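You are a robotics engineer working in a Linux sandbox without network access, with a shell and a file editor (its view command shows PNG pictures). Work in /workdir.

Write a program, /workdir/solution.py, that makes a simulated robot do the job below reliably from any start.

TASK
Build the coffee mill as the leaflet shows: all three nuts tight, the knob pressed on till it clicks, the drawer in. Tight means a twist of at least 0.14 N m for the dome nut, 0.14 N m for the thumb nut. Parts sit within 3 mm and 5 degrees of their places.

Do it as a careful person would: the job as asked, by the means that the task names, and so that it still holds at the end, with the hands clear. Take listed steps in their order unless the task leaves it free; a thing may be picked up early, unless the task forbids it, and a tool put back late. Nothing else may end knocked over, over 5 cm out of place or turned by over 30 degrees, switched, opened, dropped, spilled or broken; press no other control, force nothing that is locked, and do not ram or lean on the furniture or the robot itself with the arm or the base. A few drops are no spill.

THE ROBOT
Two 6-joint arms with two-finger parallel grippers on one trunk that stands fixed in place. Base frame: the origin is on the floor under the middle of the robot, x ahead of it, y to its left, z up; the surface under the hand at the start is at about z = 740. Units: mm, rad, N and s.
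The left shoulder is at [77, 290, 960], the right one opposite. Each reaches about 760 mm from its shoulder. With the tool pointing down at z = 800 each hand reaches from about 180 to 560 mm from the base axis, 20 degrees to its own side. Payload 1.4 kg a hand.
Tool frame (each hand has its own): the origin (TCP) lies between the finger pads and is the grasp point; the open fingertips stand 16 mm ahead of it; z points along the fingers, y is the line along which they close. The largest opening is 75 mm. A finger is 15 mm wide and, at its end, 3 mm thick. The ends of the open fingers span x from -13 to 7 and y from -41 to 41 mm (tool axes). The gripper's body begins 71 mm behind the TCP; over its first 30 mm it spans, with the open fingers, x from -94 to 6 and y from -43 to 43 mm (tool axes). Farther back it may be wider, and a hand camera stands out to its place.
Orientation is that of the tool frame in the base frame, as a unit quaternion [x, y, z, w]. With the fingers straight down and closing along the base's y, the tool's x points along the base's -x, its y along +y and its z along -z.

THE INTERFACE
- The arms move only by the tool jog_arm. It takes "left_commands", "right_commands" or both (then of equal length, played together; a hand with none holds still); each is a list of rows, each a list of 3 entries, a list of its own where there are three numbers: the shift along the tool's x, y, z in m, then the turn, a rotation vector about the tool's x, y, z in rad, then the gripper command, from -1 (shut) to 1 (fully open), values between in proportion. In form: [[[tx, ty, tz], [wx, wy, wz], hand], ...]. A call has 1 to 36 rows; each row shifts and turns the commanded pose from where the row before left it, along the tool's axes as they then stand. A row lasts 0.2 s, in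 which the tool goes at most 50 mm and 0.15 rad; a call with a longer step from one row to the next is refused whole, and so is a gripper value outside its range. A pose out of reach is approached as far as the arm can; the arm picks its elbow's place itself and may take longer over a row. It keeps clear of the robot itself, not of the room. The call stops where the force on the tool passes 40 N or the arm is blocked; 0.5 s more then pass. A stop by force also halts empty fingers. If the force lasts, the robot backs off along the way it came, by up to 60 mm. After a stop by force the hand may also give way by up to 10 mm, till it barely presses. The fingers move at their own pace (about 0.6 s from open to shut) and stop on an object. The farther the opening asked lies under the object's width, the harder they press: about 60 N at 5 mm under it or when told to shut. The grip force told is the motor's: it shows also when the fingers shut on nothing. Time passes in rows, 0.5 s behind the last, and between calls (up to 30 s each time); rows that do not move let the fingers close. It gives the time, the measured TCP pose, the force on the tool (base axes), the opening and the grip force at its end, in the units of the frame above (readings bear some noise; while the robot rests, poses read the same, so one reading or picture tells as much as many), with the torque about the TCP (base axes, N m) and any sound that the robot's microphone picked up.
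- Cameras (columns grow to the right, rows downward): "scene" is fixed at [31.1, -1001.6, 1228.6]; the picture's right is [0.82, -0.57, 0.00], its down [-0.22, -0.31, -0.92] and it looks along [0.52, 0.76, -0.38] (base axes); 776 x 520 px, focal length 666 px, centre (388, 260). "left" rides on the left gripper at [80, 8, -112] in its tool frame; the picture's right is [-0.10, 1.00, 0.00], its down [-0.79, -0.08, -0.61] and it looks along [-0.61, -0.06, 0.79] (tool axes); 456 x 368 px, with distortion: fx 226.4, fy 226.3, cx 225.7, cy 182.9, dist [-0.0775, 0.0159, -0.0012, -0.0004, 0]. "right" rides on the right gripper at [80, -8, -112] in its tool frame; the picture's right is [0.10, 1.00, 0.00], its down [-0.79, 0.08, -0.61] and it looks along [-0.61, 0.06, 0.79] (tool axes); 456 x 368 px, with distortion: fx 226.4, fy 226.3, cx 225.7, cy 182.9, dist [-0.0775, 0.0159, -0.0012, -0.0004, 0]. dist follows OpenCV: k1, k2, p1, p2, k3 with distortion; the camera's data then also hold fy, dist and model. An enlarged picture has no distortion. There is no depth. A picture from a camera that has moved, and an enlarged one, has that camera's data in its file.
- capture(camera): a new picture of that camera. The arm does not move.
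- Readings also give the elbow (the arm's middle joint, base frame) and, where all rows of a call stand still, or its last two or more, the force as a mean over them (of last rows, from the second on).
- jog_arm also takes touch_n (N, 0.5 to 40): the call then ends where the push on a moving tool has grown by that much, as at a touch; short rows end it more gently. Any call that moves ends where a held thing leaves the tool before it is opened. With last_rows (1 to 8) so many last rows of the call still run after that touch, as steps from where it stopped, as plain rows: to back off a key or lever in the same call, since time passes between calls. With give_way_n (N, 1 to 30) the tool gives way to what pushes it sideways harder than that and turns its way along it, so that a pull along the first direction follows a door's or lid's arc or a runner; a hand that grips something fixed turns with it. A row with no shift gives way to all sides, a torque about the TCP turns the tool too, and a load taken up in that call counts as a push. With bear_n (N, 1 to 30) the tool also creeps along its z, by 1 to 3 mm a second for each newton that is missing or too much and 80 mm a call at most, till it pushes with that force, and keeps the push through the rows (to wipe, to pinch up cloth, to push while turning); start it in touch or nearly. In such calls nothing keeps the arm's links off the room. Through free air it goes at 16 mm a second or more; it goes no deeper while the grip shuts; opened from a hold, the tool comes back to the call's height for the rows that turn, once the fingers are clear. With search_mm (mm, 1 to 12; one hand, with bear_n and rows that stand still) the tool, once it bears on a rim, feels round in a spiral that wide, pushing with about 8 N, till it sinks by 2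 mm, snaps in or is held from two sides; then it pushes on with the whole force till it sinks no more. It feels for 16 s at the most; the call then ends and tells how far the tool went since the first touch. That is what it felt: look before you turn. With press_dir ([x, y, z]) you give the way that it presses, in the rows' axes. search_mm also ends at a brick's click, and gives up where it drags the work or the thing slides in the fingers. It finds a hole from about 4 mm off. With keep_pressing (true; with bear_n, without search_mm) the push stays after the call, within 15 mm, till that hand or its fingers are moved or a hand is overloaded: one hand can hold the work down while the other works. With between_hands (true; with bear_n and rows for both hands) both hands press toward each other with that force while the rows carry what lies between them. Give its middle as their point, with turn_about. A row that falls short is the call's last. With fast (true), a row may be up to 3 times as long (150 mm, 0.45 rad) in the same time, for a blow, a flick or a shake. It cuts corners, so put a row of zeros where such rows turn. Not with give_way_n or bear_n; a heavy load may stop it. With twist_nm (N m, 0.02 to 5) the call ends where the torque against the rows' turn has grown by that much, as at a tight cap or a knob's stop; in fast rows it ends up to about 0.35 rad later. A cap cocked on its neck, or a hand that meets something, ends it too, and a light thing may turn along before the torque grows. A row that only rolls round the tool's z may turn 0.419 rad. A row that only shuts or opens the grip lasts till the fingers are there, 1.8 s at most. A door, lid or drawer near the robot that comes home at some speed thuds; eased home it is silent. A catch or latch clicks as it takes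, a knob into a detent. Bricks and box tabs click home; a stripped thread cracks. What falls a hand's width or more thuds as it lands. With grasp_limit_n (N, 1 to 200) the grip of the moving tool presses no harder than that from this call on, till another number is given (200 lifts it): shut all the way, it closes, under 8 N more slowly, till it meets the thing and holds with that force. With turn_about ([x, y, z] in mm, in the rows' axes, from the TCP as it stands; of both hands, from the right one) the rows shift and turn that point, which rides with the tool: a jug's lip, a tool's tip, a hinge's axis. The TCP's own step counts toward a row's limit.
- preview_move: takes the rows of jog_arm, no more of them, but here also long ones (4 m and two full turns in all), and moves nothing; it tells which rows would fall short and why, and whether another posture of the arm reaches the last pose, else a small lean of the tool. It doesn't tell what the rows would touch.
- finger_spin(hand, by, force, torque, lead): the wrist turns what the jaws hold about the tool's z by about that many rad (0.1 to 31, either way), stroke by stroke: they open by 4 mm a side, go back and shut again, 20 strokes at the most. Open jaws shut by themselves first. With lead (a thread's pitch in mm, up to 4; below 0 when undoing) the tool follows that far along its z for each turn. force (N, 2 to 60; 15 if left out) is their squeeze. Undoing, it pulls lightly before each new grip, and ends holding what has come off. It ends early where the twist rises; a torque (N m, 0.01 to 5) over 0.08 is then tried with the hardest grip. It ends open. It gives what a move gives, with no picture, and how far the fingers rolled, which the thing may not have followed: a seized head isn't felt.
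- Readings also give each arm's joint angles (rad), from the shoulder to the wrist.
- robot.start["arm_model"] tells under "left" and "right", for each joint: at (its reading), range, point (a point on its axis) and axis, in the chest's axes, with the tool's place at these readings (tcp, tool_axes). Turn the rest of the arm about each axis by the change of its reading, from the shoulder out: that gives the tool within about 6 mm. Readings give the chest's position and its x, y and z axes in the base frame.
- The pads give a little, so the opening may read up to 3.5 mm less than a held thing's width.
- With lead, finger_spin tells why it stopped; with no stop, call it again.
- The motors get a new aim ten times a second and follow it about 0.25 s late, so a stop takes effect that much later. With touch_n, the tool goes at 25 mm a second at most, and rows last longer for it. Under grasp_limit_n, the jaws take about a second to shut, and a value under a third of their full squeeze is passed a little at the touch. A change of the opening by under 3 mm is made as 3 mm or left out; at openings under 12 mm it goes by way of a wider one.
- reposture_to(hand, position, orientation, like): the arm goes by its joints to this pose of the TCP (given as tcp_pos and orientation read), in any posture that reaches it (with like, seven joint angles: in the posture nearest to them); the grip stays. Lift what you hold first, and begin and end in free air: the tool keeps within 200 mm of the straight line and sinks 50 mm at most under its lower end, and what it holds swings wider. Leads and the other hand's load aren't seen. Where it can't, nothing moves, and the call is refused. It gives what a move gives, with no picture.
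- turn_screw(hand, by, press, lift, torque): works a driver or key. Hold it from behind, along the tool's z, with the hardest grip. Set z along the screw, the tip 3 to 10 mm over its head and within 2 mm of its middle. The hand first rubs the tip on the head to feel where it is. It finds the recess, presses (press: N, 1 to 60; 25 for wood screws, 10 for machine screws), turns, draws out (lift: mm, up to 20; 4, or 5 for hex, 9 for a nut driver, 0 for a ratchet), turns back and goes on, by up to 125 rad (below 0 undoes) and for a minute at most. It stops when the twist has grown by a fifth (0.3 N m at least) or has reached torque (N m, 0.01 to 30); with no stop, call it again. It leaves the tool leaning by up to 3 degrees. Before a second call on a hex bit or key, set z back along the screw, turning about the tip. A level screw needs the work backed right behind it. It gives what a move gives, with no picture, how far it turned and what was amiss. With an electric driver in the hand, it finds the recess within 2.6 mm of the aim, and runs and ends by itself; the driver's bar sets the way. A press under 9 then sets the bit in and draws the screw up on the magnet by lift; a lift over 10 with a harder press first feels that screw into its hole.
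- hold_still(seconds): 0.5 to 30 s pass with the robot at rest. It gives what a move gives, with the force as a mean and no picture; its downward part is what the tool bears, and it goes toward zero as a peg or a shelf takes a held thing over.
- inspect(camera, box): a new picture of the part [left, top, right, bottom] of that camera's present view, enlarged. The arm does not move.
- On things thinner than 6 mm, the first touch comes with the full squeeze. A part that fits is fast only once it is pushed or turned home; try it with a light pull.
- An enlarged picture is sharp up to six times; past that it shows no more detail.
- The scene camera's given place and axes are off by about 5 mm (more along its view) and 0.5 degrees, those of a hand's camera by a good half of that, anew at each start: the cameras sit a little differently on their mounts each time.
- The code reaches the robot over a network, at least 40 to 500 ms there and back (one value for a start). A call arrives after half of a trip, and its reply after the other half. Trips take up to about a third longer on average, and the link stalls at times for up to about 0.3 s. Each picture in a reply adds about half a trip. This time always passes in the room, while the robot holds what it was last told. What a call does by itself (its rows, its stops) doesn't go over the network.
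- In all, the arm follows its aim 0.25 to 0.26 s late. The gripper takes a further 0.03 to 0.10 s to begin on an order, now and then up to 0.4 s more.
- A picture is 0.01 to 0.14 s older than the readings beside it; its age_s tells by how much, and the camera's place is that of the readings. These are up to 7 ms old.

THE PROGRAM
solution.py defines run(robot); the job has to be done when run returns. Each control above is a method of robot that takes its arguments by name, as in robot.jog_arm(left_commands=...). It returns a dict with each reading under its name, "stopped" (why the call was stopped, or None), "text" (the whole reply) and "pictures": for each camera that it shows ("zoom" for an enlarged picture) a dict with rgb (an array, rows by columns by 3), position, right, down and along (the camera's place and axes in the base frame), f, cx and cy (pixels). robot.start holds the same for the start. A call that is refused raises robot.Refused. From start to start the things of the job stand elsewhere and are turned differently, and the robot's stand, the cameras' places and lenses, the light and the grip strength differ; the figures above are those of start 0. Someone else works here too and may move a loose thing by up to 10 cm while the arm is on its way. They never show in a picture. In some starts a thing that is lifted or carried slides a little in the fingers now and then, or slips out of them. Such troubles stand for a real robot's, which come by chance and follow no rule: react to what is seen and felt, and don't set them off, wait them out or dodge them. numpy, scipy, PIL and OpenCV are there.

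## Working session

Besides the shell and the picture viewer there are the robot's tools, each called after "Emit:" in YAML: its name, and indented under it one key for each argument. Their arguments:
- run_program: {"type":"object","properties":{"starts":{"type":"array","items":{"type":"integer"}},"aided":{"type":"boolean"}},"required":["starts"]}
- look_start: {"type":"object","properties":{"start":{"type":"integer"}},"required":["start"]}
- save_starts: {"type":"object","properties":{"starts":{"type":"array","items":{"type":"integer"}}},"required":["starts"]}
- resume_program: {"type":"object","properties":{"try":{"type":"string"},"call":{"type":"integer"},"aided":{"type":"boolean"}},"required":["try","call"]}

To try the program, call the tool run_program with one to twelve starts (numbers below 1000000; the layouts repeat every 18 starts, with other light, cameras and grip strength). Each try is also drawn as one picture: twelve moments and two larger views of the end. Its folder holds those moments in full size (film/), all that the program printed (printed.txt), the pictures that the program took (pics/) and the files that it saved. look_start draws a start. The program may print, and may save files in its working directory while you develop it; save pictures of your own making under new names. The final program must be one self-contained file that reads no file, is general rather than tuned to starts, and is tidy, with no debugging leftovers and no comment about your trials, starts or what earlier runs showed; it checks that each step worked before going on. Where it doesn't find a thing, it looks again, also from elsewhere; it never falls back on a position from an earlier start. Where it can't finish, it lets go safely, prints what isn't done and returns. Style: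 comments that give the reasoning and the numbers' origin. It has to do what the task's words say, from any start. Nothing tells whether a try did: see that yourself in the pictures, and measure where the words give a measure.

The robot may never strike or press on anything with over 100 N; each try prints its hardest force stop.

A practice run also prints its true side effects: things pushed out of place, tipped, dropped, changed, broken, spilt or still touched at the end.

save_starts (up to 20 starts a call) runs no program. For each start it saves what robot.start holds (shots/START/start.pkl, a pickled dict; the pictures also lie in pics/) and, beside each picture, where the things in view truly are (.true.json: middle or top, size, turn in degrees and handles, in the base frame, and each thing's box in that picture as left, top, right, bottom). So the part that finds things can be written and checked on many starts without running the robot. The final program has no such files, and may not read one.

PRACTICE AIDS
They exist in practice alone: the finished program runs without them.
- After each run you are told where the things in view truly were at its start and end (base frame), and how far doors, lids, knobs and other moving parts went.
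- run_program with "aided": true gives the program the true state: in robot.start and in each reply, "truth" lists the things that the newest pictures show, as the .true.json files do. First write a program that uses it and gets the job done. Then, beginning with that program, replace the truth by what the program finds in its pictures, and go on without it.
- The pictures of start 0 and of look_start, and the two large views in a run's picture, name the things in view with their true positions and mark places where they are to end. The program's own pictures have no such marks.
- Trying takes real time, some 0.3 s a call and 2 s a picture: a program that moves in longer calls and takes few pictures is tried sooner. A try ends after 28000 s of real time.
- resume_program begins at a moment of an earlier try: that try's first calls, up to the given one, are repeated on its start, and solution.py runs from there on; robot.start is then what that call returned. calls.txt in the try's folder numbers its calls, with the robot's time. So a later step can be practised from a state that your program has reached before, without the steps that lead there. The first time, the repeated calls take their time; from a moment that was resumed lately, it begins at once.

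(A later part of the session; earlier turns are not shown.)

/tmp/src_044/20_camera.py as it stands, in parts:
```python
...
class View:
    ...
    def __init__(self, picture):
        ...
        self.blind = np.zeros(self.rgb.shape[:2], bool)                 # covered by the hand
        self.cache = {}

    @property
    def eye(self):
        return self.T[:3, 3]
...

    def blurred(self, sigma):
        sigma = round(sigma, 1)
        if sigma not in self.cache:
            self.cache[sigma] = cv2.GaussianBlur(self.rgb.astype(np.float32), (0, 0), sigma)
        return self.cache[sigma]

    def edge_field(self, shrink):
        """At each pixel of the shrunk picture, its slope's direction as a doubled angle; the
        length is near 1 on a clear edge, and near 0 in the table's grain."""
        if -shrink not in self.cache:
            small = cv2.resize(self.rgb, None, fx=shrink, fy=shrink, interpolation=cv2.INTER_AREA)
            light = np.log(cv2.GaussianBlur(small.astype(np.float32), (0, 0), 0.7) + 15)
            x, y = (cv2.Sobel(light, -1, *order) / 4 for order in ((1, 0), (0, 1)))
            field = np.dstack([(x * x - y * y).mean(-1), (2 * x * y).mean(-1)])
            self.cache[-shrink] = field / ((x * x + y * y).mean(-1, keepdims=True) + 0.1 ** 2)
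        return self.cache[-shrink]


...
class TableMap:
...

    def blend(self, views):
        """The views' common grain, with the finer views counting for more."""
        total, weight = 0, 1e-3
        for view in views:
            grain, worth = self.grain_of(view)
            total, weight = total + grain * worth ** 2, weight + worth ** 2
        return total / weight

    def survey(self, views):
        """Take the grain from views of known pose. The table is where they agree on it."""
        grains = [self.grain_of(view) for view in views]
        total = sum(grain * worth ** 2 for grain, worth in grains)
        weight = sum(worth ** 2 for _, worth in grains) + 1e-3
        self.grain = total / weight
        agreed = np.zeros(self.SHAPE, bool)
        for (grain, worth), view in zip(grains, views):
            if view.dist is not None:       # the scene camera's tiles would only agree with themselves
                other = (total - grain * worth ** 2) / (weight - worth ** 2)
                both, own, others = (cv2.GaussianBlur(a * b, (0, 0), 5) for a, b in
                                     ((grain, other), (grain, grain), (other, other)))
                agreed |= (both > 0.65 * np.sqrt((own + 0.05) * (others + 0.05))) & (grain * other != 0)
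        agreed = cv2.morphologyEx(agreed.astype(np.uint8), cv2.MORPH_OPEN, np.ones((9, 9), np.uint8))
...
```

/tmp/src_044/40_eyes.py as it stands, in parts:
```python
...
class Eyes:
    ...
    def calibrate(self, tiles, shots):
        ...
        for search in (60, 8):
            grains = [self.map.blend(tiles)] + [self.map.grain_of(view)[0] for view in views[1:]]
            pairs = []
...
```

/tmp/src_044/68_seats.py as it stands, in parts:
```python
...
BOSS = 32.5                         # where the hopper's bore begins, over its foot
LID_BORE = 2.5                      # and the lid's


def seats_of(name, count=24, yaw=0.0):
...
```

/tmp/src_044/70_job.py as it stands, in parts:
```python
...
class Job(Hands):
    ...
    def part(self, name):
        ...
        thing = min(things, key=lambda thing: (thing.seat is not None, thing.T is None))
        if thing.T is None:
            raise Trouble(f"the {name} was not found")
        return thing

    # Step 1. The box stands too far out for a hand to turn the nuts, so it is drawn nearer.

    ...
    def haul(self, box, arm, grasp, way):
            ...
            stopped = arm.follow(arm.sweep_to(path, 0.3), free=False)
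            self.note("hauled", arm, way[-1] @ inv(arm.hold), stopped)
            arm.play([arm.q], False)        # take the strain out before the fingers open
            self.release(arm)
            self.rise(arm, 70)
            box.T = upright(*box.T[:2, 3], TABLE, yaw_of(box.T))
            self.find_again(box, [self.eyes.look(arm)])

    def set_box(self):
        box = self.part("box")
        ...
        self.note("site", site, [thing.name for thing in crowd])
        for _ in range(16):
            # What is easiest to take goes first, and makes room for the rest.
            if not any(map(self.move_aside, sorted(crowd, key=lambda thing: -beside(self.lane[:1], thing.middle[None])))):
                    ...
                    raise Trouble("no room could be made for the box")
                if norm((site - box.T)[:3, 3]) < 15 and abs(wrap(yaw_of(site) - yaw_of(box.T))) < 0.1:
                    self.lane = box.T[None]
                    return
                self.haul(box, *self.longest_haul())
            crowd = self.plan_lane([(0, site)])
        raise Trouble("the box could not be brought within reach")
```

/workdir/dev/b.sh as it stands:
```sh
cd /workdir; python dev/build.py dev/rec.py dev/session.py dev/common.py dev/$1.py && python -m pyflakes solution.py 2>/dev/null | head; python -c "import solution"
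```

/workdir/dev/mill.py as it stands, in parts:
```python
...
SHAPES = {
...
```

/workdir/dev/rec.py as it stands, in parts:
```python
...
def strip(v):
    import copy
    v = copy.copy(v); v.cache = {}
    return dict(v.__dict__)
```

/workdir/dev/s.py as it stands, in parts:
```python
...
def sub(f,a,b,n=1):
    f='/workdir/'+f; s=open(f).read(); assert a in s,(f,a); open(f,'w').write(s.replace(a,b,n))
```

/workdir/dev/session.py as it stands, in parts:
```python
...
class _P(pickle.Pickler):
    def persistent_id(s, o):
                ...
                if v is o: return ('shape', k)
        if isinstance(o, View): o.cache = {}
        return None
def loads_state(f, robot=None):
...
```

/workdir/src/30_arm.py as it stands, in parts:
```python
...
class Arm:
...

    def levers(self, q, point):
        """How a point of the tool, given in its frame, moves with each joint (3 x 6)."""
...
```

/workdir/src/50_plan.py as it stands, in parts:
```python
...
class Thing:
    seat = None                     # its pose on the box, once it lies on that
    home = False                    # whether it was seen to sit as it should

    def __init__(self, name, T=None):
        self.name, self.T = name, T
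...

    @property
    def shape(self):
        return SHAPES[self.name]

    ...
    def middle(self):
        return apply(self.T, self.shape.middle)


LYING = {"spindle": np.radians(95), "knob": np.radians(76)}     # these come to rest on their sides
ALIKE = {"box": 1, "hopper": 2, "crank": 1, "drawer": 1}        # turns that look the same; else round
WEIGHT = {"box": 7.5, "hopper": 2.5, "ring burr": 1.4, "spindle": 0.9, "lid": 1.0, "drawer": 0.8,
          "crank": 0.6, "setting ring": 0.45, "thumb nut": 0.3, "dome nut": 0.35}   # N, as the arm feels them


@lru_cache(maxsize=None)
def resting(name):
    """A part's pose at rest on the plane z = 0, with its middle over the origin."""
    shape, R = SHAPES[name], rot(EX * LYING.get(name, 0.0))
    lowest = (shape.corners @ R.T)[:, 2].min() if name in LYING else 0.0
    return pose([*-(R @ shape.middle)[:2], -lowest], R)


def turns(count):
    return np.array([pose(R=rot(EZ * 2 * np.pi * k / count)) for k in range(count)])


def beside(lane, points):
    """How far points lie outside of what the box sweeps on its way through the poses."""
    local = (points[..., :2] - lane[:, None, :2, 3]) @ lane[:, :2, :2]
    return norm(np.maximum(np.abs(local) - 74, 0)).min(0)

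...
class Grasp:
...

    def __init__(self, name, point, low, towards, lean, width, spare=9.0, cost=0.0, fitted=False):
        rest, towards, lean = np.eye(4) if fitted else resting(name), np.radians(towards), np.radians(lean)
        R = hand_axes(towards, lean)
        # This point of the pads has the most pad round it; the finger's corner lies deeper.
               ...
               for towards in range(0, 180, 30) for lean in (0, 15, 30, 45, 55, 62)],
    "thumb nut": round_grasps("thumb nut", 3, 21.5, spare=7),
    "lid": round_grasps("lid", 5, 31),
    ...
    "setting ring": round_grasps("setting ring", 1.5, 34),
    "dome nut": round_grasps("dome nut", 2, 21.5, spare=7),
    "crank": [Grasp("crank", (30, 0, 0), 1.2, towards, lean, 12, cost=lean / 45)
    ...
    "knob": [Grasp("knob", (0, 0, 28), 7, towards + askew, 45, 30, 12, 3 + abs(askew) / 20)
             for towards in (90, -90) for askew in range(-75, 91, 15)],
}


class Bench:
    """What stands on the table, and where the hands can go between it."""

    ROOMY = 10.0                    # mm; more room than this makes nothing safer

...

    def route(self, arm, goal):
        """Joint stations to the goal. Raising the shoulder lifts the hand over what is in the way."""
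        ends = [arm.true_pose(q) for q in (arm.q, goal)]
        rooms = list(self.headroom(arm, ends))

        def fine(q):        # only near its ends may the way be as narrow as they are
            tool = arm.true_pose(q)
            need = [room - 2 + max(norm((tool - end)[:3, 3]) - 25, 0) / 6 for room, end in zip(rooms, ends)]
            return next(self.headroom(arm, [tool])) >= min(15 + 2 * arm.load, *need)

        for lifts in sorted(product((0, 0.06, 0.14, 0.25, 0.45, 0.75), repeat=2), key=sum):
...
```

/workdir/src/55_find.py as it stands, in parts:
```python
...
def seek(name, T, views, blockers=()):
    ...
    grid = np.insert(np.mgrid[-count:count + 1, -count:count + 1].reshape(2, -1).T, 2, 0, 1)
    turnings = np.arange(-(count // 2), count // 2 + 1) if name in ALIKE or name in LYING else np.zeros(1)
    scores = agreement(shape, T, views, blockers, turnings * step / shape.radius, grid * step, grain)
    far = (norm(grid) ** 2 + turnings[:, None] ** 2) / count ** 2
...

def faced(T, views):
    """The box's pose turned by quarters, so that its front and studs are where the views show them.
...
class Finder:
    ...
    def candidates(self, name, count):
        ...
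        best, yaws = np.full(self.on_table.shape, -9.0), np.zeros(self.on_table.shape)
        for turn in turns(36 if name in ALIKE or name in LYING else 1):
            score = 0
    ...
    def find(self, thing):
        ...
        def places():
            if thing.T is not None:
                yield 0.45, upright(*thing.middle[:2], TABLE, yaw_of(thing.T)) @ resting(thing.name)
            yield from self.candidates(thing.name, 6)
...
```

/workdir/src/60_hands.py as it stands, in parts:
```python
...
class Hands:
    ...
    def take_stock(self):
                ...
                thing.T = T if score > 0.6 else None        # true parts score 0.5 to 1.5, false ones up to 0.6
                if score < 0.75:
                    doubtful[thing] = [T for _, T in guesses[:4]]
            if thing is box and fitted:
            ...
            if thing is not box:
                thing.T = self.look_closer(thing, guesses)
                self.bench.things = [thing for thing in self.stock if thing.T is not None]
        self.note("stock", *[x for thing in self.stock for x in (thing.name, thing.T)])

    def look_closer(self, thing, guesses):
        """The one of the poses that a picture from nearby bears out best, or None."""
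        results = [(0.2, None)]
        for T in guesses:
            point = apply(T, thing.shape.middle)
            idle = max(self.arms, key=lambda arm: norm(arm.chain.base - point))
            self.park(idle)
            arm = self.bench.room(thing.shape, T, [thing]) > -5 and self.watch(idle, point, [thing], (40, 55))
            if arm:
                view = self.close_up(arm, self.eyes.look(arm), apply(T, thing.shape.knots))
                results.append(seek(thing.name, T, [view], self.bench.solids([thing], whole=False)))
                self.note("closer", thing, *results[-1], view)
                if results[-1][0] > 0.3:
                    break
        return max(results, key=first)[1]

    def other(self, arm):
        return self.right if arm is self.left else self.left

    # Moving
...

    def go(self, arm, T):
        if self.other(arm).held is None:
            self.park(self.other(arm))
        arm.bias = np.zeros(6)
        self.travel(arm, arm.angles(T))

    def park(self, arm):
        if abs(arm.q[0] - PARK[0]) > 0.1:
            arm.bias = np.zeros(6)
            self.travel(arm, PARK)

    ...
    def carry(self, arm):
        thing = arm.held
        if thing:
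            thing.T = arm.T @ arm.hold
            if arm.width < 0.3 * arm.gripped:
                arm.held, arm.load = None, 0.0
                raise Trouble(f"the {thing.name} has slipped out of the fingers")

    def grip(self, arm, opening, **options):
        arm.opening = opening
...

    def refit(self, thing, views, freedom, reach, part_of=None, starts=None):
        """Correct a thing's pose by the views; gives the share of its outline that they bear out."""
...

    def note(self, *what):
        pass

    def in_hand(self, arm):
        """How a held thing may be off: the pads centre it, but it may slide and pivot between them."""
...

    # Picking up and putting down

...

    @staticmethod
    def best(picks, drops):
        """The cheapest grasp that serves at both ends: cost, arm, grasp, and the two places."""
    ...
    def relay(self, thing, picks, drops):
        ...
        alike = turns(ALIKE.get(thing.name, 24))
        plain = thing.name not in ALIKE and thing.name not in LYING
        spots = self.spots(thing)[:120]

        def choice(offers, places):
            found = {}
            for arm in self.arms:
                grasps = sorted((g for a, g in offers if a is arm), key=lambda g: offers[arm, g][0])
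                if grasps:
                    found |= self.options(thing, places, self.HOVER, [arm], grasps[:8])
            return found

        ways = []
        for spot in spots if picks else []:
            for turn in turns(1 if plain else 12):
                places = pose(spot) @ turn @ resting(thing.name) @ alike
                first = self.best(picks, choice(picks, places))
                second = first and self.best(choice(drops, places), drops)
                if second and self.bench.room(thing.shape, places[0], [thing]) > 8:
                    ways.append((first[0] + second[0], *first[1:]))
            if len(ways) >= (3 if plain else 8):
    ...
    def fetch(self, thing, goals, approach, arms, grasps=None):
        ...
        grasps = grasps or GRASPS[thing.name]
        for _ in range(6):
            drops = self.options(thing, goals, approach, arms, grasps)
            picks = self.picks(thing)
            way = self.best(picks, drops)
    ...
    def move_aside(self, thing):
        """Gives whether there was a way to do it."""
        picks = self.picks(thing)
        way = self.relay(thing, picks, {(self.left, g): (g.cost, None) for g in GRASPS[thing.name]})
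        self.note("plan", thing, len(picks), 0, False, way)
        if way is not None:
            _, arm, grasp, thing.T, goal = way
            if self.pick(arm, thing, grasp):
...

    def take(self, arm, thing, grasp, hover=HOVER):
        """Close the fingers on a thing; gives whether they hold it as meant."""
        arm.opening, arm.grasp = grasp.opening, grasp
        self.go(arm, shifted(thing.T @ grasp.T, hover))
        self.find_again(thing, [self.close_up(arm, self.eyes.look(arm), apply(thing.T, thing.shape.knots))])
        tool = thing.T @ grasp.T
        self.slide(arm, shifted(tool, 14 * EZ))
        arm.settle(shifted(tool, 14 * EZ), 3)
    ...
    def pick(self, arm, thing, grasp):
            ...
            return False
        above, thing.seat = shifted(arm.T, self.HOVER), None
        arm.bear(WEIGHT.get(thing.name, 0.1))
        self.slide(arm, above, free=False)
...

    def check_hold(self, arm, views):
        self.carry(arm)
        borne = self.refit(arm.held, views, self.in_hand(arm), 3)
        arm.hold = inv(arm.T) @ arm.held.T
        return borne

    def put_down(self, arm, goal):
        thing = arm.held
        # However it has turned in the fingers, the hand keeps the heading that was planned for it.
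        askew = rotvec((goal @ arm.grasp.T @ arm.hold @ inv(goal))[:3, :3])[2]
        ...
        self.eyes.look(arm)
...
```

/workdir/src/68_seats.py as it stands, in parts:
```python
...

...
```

```bash
cd /workdir; cp -r src /tmp/src046; cat > /tmp/p1.py <<'E'
import sys; sys.path.insert(0,'dev')
from s import sub
# ---- caches
f='src/20_camera.py'
sub(f,'''        self.cache = {}

    @property
    def eye''','''
    @property
    def eye''')
sub(f,'''    def blurred(self, sigma):
        sigma = round(sigma, 1)
        if sigma not in self.cache:
            self.cache[sigma] = cv2.GaussianBlur(self.rgb.astype(np.float32), (0, 0), sigma)
        return self.cache[sigma]

    def edge_field(self, shrink):''','''    @lru_cache(maxsize=9)
    def blurred(self, sigma):
        return cv2.GaussianBlur(self.rgb.astype(np.float32), (0, 0), sigma)

    @lru_cache(maxsize=12)
    def edge_field(self, shrink):''')
sub(f,'''        if -shrink not in self.cache:
            small = cv2.resize(self.rgb, None, fx=shrink, fy=shrink, interpolation=cv2.INTER_AREA)
            light = np.log(cv2.GaussianBlur(small.astype(np.float32), (0, 0), 0.7) + 15)
            x, y = (cv2.Sobel(light, -1, *order) / 4 for order in ((1, 0), (0, 1)))
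            field = np.dstack([(x * x - y * y).mean(-1), (2 * x * y).mean(-1)])
            self.cache[-shrink] = field / ((x * x + y * y).mean(-1, keepdims=True) + 0.1 ** 2)
        return self.cache[-shrink]
''','''        small = cv2.resize(self.rgb, None, fx=shrink, fy=shrink, interpolation=cv2.INTER_AREA)
        light = np.log(cv2.GaussianBlur(small.astype(np.float32), (0, 0), 0.7) + 15)
        x, y = (cv2.Sobel(light, -1, *order) / 4 for order in ((1, 0), (0, 1)))
        field = np.dstack([(x * x - y * y).mean(-1), (2 * x * y).mean(-1)])
        return field / ((x * x + y * y).mean(-1, keepdims=True) + 0.1 ** 2)
''')
sub(f,'''    def blend(self, views):
        """The views' common grain, with the finer views counting for more."""
        total, weight = 0, 1e-3
        for view in views:
            grain, worth = self.grain_of(view)
            total, weight = total + grain * worth ** 2, weight + worth ** 2
        return total / weight
''','''    def blend(self, views):
        """The views' common grain, with the finer views counting for more; and its weight."""
        total, weight = 0, 1e-3
        for grain, worth in map(self.grain_of, views):
            total, weight = total + grain * worth ** 2, weight + worth ** 2
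        return total / weight, weight
''')
sub(f,'''        grains = [self.grain_of(view) for view in views]
        total = sum(grain * worth ** 2 for grain, worth in grains)
        weight = sum(worth ** 2 for _, worth in grains) + 1e-3
        self.grain = total / weight
        agreed = np.zeros(self.SHAPE, bool)
        for (grain, worth), view in zip(grains, views):
            if view.dist is not None:       # the scene camera's tiles would only agree with themselves
                other = (total - grain * worth ** 2) / (weight - worth ** 2)
''','''        self.grain, weight = self.blend(views)
        agreed = np.zeros(self.SHAPE, bool)
        for view in views:
            if view.dist is not None:       # the scene camera's tiles would only agree with themselves
                grain, worth = self.grain_of(view)
                other = (self.grain * weight - grain * worth ** 2) / (weight - worth ** 2)
''')
sub(f,"(grain * other != 0)","(np.abs(grain * other) > 1e-6) & (weight - worth ** 2 > 0.01)")
sub('src/40_eyes.py',"grains = [self.map.blend(tiles)] +","grains = [self.map.blend(tiles)[0]] +")
sub('dev/session.py',"        if isinstance(o, View): o.cache = {}\n","")
sub('dev/rec.py',"v = copy.copy(v); v.cache = {}","v = copy.copy(v)")

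# ---- arm
f='src/30_arm.py'
sub(f,'''    def levers(self, q, point):''','''    def bones(self, q):
        """Points along the middle of the upper arm, the forearm, the wrist and the hand (4 x 8)."""
        T, _, pivots = self.chain.frames(q)
        joints = np.array([*pivots[1:4], apply(T, self.chain.wrist), T[:3, 3]])
        return np.linspace(joints[:-1], joints[1:], 8, axis=1)

    def levers(self, q, point):''')

# ---- plan
f='src/50_plan.py'
sub(f,'''    home = False                    # whether it was seen to sit as it should
''','''    home = False                    # whether it was seen to sit as it should
    fallen = False                  # then it may lie any way up
''')
sub(f,'''        return apply(self.T, self.shape.middle)


LYING = {"spindle": np.radians(95), "knob": np.radians(76)}     # these come to rest on their sides
''','''        return apply(self.T, self.shape.middle)

    @property
    def upset(self):
        """The entry of UPSET for the way it lies, if it has to be turned over."""
        return next((entry for entry in UPSET.get(self.name, []) if any(entry[0])
                     and resting(self.name, entry[0])[2, :3] @ self.T[2, :3] > 0.99), None)

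    def lay(self, turn=None, yaw=0.0):
        """Its pose if it lay on the table where it is, turned on by yaw."""
        return upright(*self.middle[:2], TABLE, yaw_of(self.T) + yaw) @ resting(self.name, turn)


LYING = {"spindle": 95, "knob": 76}     # these rest on their sides, tipped by so many degrees
# How else a part may come to rest after a fall, as a turn in degrees; and a place where it can be
# pinched along that turn's axis, with its width there.
UPSET = {"ring burr": [((tilt, 0, 0), (0, 0, 22.3), 54) for tilt in (69.5, 180)],
         "thumb nut": [((90, 0, 0), (0, 0, 6), 21.5)],
         "sleeve": [((90, 0, 0), (0, 0, 6), 17.8)],
         "setting ring": [((90, 0, 0), (0, 0, 4), 34)],
         "crank": [((90, 0, 0), (*PIN, 18), 5.8), ((-90, 0, 0), (*PIN, 18), 5.8),
                   ((0, -170, 0), (30, 0, 4), 12)],
         "dome nut": [((tilt, 0, 0), (0, 0, 6), 21.5) for tilt in (90, 124)],
         "knob": [((tilt, 0, 0), (0, 0, 28), 30) for tilt in (0, 180)]}
''')
sub(f,'''def resting(name):
    """A part's pose at rest on the plane z = 0, with its middle over the origin."""
    shape, R = SHAPES[name], rot(EX * LYING.get(name, 0.0))
    lowest = (shape.corners @ R.T)[:, 2].min() if name in LYING else 0.0
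    return pose([*-(R @ shape.middle)[:2], -lowest], R)
''','''def resting(name, turn=None):
    """A part's pose on the plane z = 0, with its middle over the origin; as usual, or so turned."""
    shape, R = SHAPES[name], rot(np.radians(turn or (LYING.get(name, 0), 0, 0)))
    return pose([*-(R @ shape.middle)[:2], -(shape.corners @ R.T)[:, 2].min(initial=0)], R)


def is_round(name, T):
    """Whether a part at T looks the same from all sides."""
    return name not in ALIKE and abs(T[2, 2]) > 0.95
''')
sub(f,'''    def __init__(self, name, point, low, towards, lean, width, spare=9.0, cost=0.0, fitted=False):
        rest, towards, lean = np.eye(4) if fitted else resting(name), np.radians(towards), np.radians(lean)
''','''    def __init__(self, name, point, low, towards, lean, width, spare=9.0, cost=0.0, turn=None):
        rest, towards, lean = resting(name, turn), np.radians(towards), np.radians(lean)
''')
sub(f,'round_grasps("thumb nut", 3, 21.5, spare=7)','round_grasps("thumb nut", 3.5, 21.5, spare=7)')
sub(f,'round_grasps("dome nut", 2, 21.5, spare=7)','round_grasps("dome nut", 3.2, 21.5, spare=7)')
sub(f,'''             for towards in (90, -90) for askew in range(-75, 91, 15)],
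}
''','''             for towards in (90, -90) for askew in range(-75, 91, 15)],
    "hopper": [Grasp("hopper", AXIS, 51, towards, 67, 20.2, cost=3) for towards in range(0, 180, 30)],
    # The flatter the hand, the higher it has to take hold, or its camera would meet the table.
    **{name: [Grasp(name, AXIS, low, 0, lean, width, cost=3)] for name, low, lean, width in [
        ("ring burr", 28.5, 57.5, 39.2), ("thumb nut", 6.5, 50, 21.5), ("lid", 11, 52, 31),
        ("sleeve", 6.5, 50, 17.8), ("setting ring", 3, 48, 34), ("dome nut", 5, 49, 21.5)]},
}
''')
sub(f,'''    def route(self, arm, goal):''','''    def apart(self, arm, q):
        """How near the middle lines of the two arms come, but for those of the two hands.

        At about 140 mm the robot holds an arm back, whichever way it is to go."""
        other = self.arms[arm is self.arms[0]]
        gaps = norm(arm.bones(q)[:, :, None, None] - other.bones(other.q))
        return min(gaps[:2].min(), gaps[:, :, :2].min())

    def route(self, arm, goal):''')
sub(f,'''        rooms = list(self.headroom(arm, ends))
''','''        rooms = list(self.headroom(arm, ends))
        apart = min(165, self.apart(arm, arm.q) - 3, self.apart(arm, goal) - 3)
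''')
sub(f,'''            return next(self.headroom(arm, [tool])) >= min(15 + 2 * arm.load, *need)
''','''            return (next(self.headroom(arm, [tool])) >= min(15 + 2 * arm.load, *need)
                    and self.apart(arm, q) > apart)
''')
f='src/68_seats.py'
sub(f,"(75 - lean) / 12, True)","(75 - lean) / 12)")
sub(f,'PRESS = Grasp("knob", AXIS, 22, 0, 10, 30, fitted=True)','PRESS = Grasp("knob", AXIS, 22, 0, 10, 30, turn=(0, 0, 0))')

# ---- find
f='src/55_find.py'
sub(f,'''    turnings = np.arange(-(count // 2), count // 2 + 1) if name in ALIKE or name in LYING else np.zeros(1)
''','''    turnings = np.zeros(1) if is_round(name, T) else np.arange(-(count // 2), count // 2 + 1)
''')
sub(f,'''def faced(T, views):''','''def seek_thing(thing, views, blockers):
    """Seek a thing round where it should be, and a fallen one in all the ways that it may lie.

    Gives the share of its outline that the views bear out, and its pose."""
    name, starts = thing.name, [thing.T]
    if thing.fallen and name in UPSET:
        rests = [None] + [turn for turn, _, _ in UPSET[name]]
        yaws = np.linspace(0, 2 * np.pi, int(thing.shape.radius / 3.5) + 6, endpoint=False)
        if all(abs(thing.lay(turn)[2, 2] - thing.T[2, 2]) > 0.001 for turn in rests):
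            starts = []             # it was let go of while tilted
        starts += [thing.lay(turn, yaw) for turn in rests
                   for yaw in yaws[:1 if is_round(name, thing.lay(turn)) else None]]
    results, found = [], [seek(name, T, views, blockers) for T in starts]
    for k in {0, *np.argsort([-score for score, _ in found])[:4]}:
        T = found[k][1]
        T, borne = fit(thing.shape, T, views, leeway(name, T, blockers), 4, blockers)
        results.append((borne - 0.05 * (k > 0), T))
    return max(results, key=first)


def faced(T, views):''')
sub(f,"for turn in turns(36 if name in ALIKE or name in LYING else 1):","for turn in turns(1 if is_round(name, rest) else 36):")
sub(f,"yield 0.45, upright(*thing.middle[:2], TABLE, yaw_of(thing.T)) @ resting(thing.name)","yield 0.45, thing.lay()")
E
python /tmp/p1.py; grep -n "cache" src/*.py dev/{rec,session,common}.py
```

```text
src/10_geometry.py:1:from functools import cached_property, lru_cache
src/20_camera.py:64:    @lru_cache(maxsize=9)
src/20_camera.py:68:    @lru_cache(maxsize=12)
src/25_shapes.py:63:    @cached_property
src/26_parts.py:64:@lru_cache(maxsize=None)
src/50_plan.py:51:@lru_cache(maxsize=None)
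```

```bash
cd /workdir; cat > /tmp/p2.py <<'E'
import sys; sys.path.insert(0,'dev')
from s import sub
f='src/60_hands.py'
sub(f,'''                if score < 0.75:
                    doubtful[thing] = [T for _, T in guesses[:4]]''','''                if score < 0.75 or thing.fallen:
                    doubtful[thing] = [T for _, T in guesses[:4]]''')
sub(f,'''                thing.T = self.look_closer(thing, guesses)
''','''                self.look_closer(thing, guesses)
''')
a=open('/workdir/'+f).read()
i=a.index('    def look_closer'); j=a.index('    def other(')
a=a[:i]+'''    def look_closer(self, thing, guesses):
        """Settle by pictures from nearby at which of the guesses a thing lies, if at any."""
        results = [(0.3, None)]
        for T in guesses:
            found, thing.T = thing.T, T
            idle = max(self.arms, key=lambda arm: norm(arm.chain.base - thing.middle))
            self.park(idle)
            arm = self.bench.room(thing.shape, T, [thing]) > -5 and self.watch(idle, thing.middle, [thing], True)
            if arm:
                view = self.close_up(arm, self.eyes.look(arm), thing.middle + block(*[thing.shape.radius + 8] * 2, [0]))
                results.append(seek_thing(thing, [view], self.blockers(thing)))
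                self.note("closer", thing, *results[-1], view)
            elif found is T:
                results.append((0.4, T))
            if results[-1][0] > 0.45:
                break
        thing.T = max(results, key=first)[1]

'''+a[j:]
i=a.index('    def refit'); j=a.index('    def note(')
a=a[:i]+'''    def blockers(self, thing, part_of=None):
        """What may hide a thing."""
        return [(shape, T) for shape, T in self.bench.solids([thing, part_of], whole=False)
                if shape.distance(T, thing.middle) < 200]

    def refit(self, thing, views, freedom, reach, part_of=None, starts=None):
        """Correct a thing's pose by the views; gives the share of its outline that they bear out.

        Of several starts, the first is preferred a little. True poses get 0.4 or more."""
        blockers = self.blockers(thing, part_of)
        fits = [fit(thing.shape, start, views, freedom, reach, blockers) for start in starts or [thing.T]]
        T, borne = fits[np.argmax([borne - 0.02 * (k > 0) for k, (_, borne) in enumerate(fits)])]
        self.note("refit", thing, T, borne, views, blockers)
        if borne > 0.3:
            thing.T = T
        return borne

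    def find_again(self, thing, views):
        """Seek a thing on the table within a few centimetres of where it should be."""
        borne, T = seek_thing(thing, views, self.blockers(thing))
        self.note("refit", thing, T, borne, views, self.blockers(thing))
        if borne < 0.27:
            thing.mistakes.append(thing.middle)
            self.miss(thing)
        thing.T = T

    @staticmethod
    def miss(thing):
        if thing.seat is not None and not thing.home:
            thing.seat, thing.fallen = None, True
        raise Trouble(f"the {thing.name} is not where it should be")

'''+a[j:]
i=a.index('    def in_hand'); j=a.index('    # Picking up and putting down')
a=a[:i]+'''    def watch(self, arm, point, but, near=False):
        """Bring the other hand's camera to where it sees the point across the first one's view,
        out of that hand's way unless it may come near. Gives the other arm, or None if it can't."""
        other = self.other(arm)
        other.opening = Arm.OPEN
        home = np.arctan2(*(other.chain.base - point)[1::-1])
        across = unit((apply(arm.T, arm.mount[:3, 3]) - point)[:2])
        probes = point + block(9, 9, (-6, 10))
        solids, options = self.bench.solids(but, other), []
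        for swing, slope, distance in product(np.radians(range(-60, 61, 20)),
                                              np.radians((35, 45, 55) if near else (20, 30, 40)),
                                              (240, 300, 390) if near else (270, 330, 390)):
            way = heading(home + swing)
            eye = point + distance * (way * np.cos(slope) + EZ * np.sin(slope))
            # So leaned, the camera looks straight at the point and has much table below it.
            R = hand_axes(home + swing + np.pi, np.radians(53) - slope)
            tool = pose(eye - R @ other.mount[:3, 3], R)
            aside = norm((apply(tool, gripper(Arm.OPEN).knots) - point)[:, :2]).min()
            q = other.chain.solve(tool)
            # The working arm may still move by some centimetres.
            if other.chain.margin(q) > 0.15 and (near or aside > self.SWEEP) and self.bench.apart(other, q) > 200:
                hidden = np.any([shape.hides(T, probes, eye) for shape, T in solids], 0).mean()
                if hidden < 0.8:
                    options.append((2 * hidden + (way[:2] @ across) ** 2 + abs(swing) / 4 + slope / 2
                                    + distance / 600, tool))
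        for _, tool in sorted(options, key=first):
            other.bias = np.zeros(6)
            if min(self.bench.headroom(other, [tool])) > 25 and other.reaches(tool):
                self.travel(other, other.angles(tool))
                return other
        self.note("no watcher", len(options))
        return None

'''+a[j:]
open('/workdir/'+f,'w').write(a)
sub(f,'''    def go(self, arm, T):
        if self.other(arm).held is None:
            self.park(self.other(arm))
''','''    def go(self, arm, T):
        self.park(self.other(arm))
''')
sub(f,'''    def park(self, arm):
        if abs(arm.q[0] - PARK[0]) > 0.1:
''','''    def park(self, arm):
        """Swing an arm out of the way, unless its fingers are shut on something."""
        if abs(arm.q[0] - PARK[0]) > 0.1 and arm.width < arm.opening + 1.5:
''')
sub(f,'''                arm.held, arm.load = None, 0.0
                raise Trouble(f"the {thing.name} has slipped''','''                arm.held, arm.load, thing.fallen = None, 0.0, True
                if thing.seat is None:
                    thing.T = thing.lay()
                raise Trouble(f"the {thing.name} has slipped''')
sub(f,"        plain = thing.name not in ALIKE and thing.name not in LYING\n","        plain = is_round(thing.name, resting(thing.name))\n")
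sub(f,'''        for _ in range(6):
            drops = self.options(thing, goals, approach, arms, grasps)
''','''        for _ in range(8):
            if thing.upset:
                self.turn_over(thing)
                continue
            drops = self.options(thing, goals, approach, arms, grasps)
''')
sub(f,'''        """Gives whether there was a way to do it."""
        picks = self.picks(thing)
''','''        """Gives whether there was a way to do it."""
        if thing.upset:
            self.turn_over(thing)
            return True
        picks = self.picks(thing)
''')
sub(f,'''    def take(self, arm, thing, grasp, hover=HOVER):''','''    def turn_over(self, thing):
        """Turn a fallen part as far towards upright as one grip allows; it tips the rest of the way."""
        name, (turn, point, width) = thing.name, thing.upset
        low = max(apply(resting(name, turn), point)[2] - 8, 1.5)
        grasps = [Grasp(name, point, low, way + 90 * bool(turn[0]), lean, width, 8, turn=turn)
                  for way in (0, 180) for lean in (-45, -35, -20, 0, 20, 35, 45, 55)]
        grasps = [grasp for grasp in grasps if gripper(round(width) + 3).gap(grasp.T, thing.shape, np.eye(4)) > 0]
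        places = thing.T @ turns(24 if is_round(name, thing.T) else 1)
        picks = self.options(thing, places, self.HOVER, self.arms, grasps)
        spots = self.spots(thing)[:160:10]
        for part in np.arange(0, 0.8, 0.05):
            tilted = turns(12) @ resting(name, tuple(part * np.array(turn)))
            places = np.vstack([pose(spot + 2 * EZ) @ tilted for spot in spots])
            way = self.best(picks, self.serving(thing, picks, places))
            if way:
                _, arm, grasp, thing.T, goal = way
                self.note("turning over", name, turn, part, arm.side, goal)
                if self.pick(arm, thing, grasp):
                    self.put_down(arm, goal)
                return
        raise Trouble(f"the {name} cannot be turned over")

    def take(self, arm, thing, grasp, hover=HOVER):''')
sub(f,'''    @staticmethod
    def best(picks, drops):''','''    def serving(self, thing, offers, places, most=16):
        """The cheapest few of each arm's offered grasps, as far as they work at one of the places too."""
        found = {}
        for arm in self.arms:
            grasps = sorted((g for a, g in offers if a is arm), key=lambda g: offers[arm, g][0])
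            found |= self.options(thing, places, self.HOVER, [arm], grasps[:most])
        return found

    @staticmethod
    def best(picks, drops):''')
sub(f,'''
        def choice(offers, places):
            found = {}
            for arm in self.arms:
                grasps = sorted((g for a, g in offers if a is arm), key=lambda g: offers[arm, g][0])
                if grasps:
                    found |= self.options(thing, places, self.HOVER, [arm], grasps[:8])
            return found

        ways = []''','''        ways = []''')
sub(f,'''                first = self.best(picks, choice(picks, places))
                second = first and self.best(choice(drops, places), drops)
                if second and self.bench.room(thing.shape, places[0], [thing]) > 8:
                    ways.append((first[0] + second[0], *first[1:]))''','''                there = self.best(picks, self.serving(thing, picks, places, 8))
                onward = there and self.best(self.serving(thing, drops, places, 8), drops)
                if onward and self.bench.room(thing.shape, places[0], [thing]) > 8:
                    ways.append((there[0] + onward[0], *there[1:]))''')
sub(f,'''        self.go(arm, shifted(thing.T @ grasp.T, hover))
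        self.find_again(thing, [self.close_up(arm, self.eyes.look(arm), apply(thing.T, thing.shape.knots))])
        tool = thing.T @ grasp.T
''','''        planned = thing.T @ grasp.T
        self.go(arm, shifted(planned, hover))
        self.find_again(thing, [self.close_up(arm, self.eyes.look(arm), apply(thing.T, thing.shape.knots))])
        tool = thing.T @ grasp.T
        if norm(change_between(planned, tool)[3:]) > 0.4:       # it lies otherwise than was thought
            return False
''')
sub(f,'''        above, thing.seat = shifted(arm.T, self.HOVER), None
''','''        above, thing.seat, thing.home = shifted(arm.T, self.HOVER), None, False
''')
a=open('/workdir/'+f).read()
i=a.index('    def check_hold'); j=a.index('    def put_down')
a=a[:i]+'''    def check_hold(self, arm, views):
        """The pads centre a thing, but it may slide and pivot between them, and roll onto a facet."""
        self.carry(arm)
        thing, axes, pads = arm.held, arm.T[:3, :3], apply(arm.T, (0, 0, 11))
        origin, axis = thing.T[:3, 3], thing.T[:3, 2]
        freedom = np.hstack([np.vstack([axes * [2, 0.4, 2], np.zeros((3, 3))]),
                             lever(axes.T, pads, origin) * [0.01, 0.03, 0.01],
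                             lever([axis], origin, origin) * 0.02])
        starts = [pose(pads + slid * EZ, rot(pivot * axes[:, 1])) @ shifted(thing.T, -pads)
                  for slid, pivot in ((0, 0), (-4, 0), (0, 0.1), (0, -0.1))]
        if thing.name == "hopper":
            starts += [thing.T @ pose(R=rot(EZ * roll)) for roll in np.linspace(-0.22, 0.22, 12)]
        if self.refit(thing, views, freedom, 3, starts=starts) < 0.3:
            raise Trouble(f"the {thing.name} is not seen between the fingers")
        self.refit(thing, views, freedom, 1.5)
        arm.hold = inv(arm.T) @ thing.T

'''+a[j:]
open('/workdir/'+f,'w').write(a)
sub(f,'''        if arm.held and arm.held.seat is None and arm.held.name != "box":
            return self.lay_down(arm)
''','''        thing = arm.held
        if thing and thing.seat is None and thing.name != "box":
            where = inv(self.stock[0].T) @ thing.T
            # Drawn off the spindle, a part would take it along; let go of, it often slides home.
            if thing.name not in THREADED or norm(where[:2, 3]) > 8 or where[2, 3] > SPINDLE_TOP - 8 - THREADED[thing.name]:
                return self.lay_down(arm)
            thing.seat = where
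''')
sub('src/68_seats.py','''LID_BORE = 2.5                      # and the lid's
''','''LID_BORE = 2.5                      # and the lid's
THREADED = {"hopper": BOSS, "lid": LID_BORE, "sleeve": 0, "setting ring": 0}    # these slide on the spindle
''')

f='src/70_job.py'
sub(f,'''            self.note("hauled", arm, way[-1] @ inv(arm.hold), stopped)
''','''            self.note("hauled", arm, way[-1] @ inv(arm.hold), stopped)
            # The soft arm stays some centimetres behind, so it is sent on by as much.
            lag = change_between(arm.T, way[-1] @ inv(arm.hold)) * [1, 1, 0, 0, 0, 1]
            beyond = nudged(way[-1] @ inv(arm.hold), lag)
            if not stopped and norm(lag) < 40 and arm.reaches(beyond):
                arm.follow(arm.sweep_to([arm.angles(beyond)], 0.2), free=False)
                self.note("hauled", arm, way[-1] @ inv(arm.hold))
''')
sub(f,'''        for _ in range(16):
            # What''','''        slack = 15                  # mm off the site that will do; more with each haul
        for _ in range(16):
            # What''')
sub(f,'''                if norm((site - box.T)[:3, 3]) < 15 and abs(wrap(yaw_of(site) - yaw_of(box.T))) < 0.1:
''','''                if norm(change_between(site, box.T) * [1, 1, 0, 0, 0, 120]) < slack:
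''')
sub(f,'''                self.haul(box, *self.longest_haul())
''','''                self.haul(box, *self.longest_haul())
                slack += 5
''')
sub(f,'''        if thing.T is None:
            raise Trouble(f"the {name} was not found")
''','''        if thing.T is None:
            if thing.fallen and name in THREADED and not thing.mistakes:    # then it may be on the spindle
                thing.seat = pose(SEATS[name] * EZ)
            raise Trouble(f"the {name} was not found")
''')
E
python /tmp/p2.py
```

```text
(no output)
```

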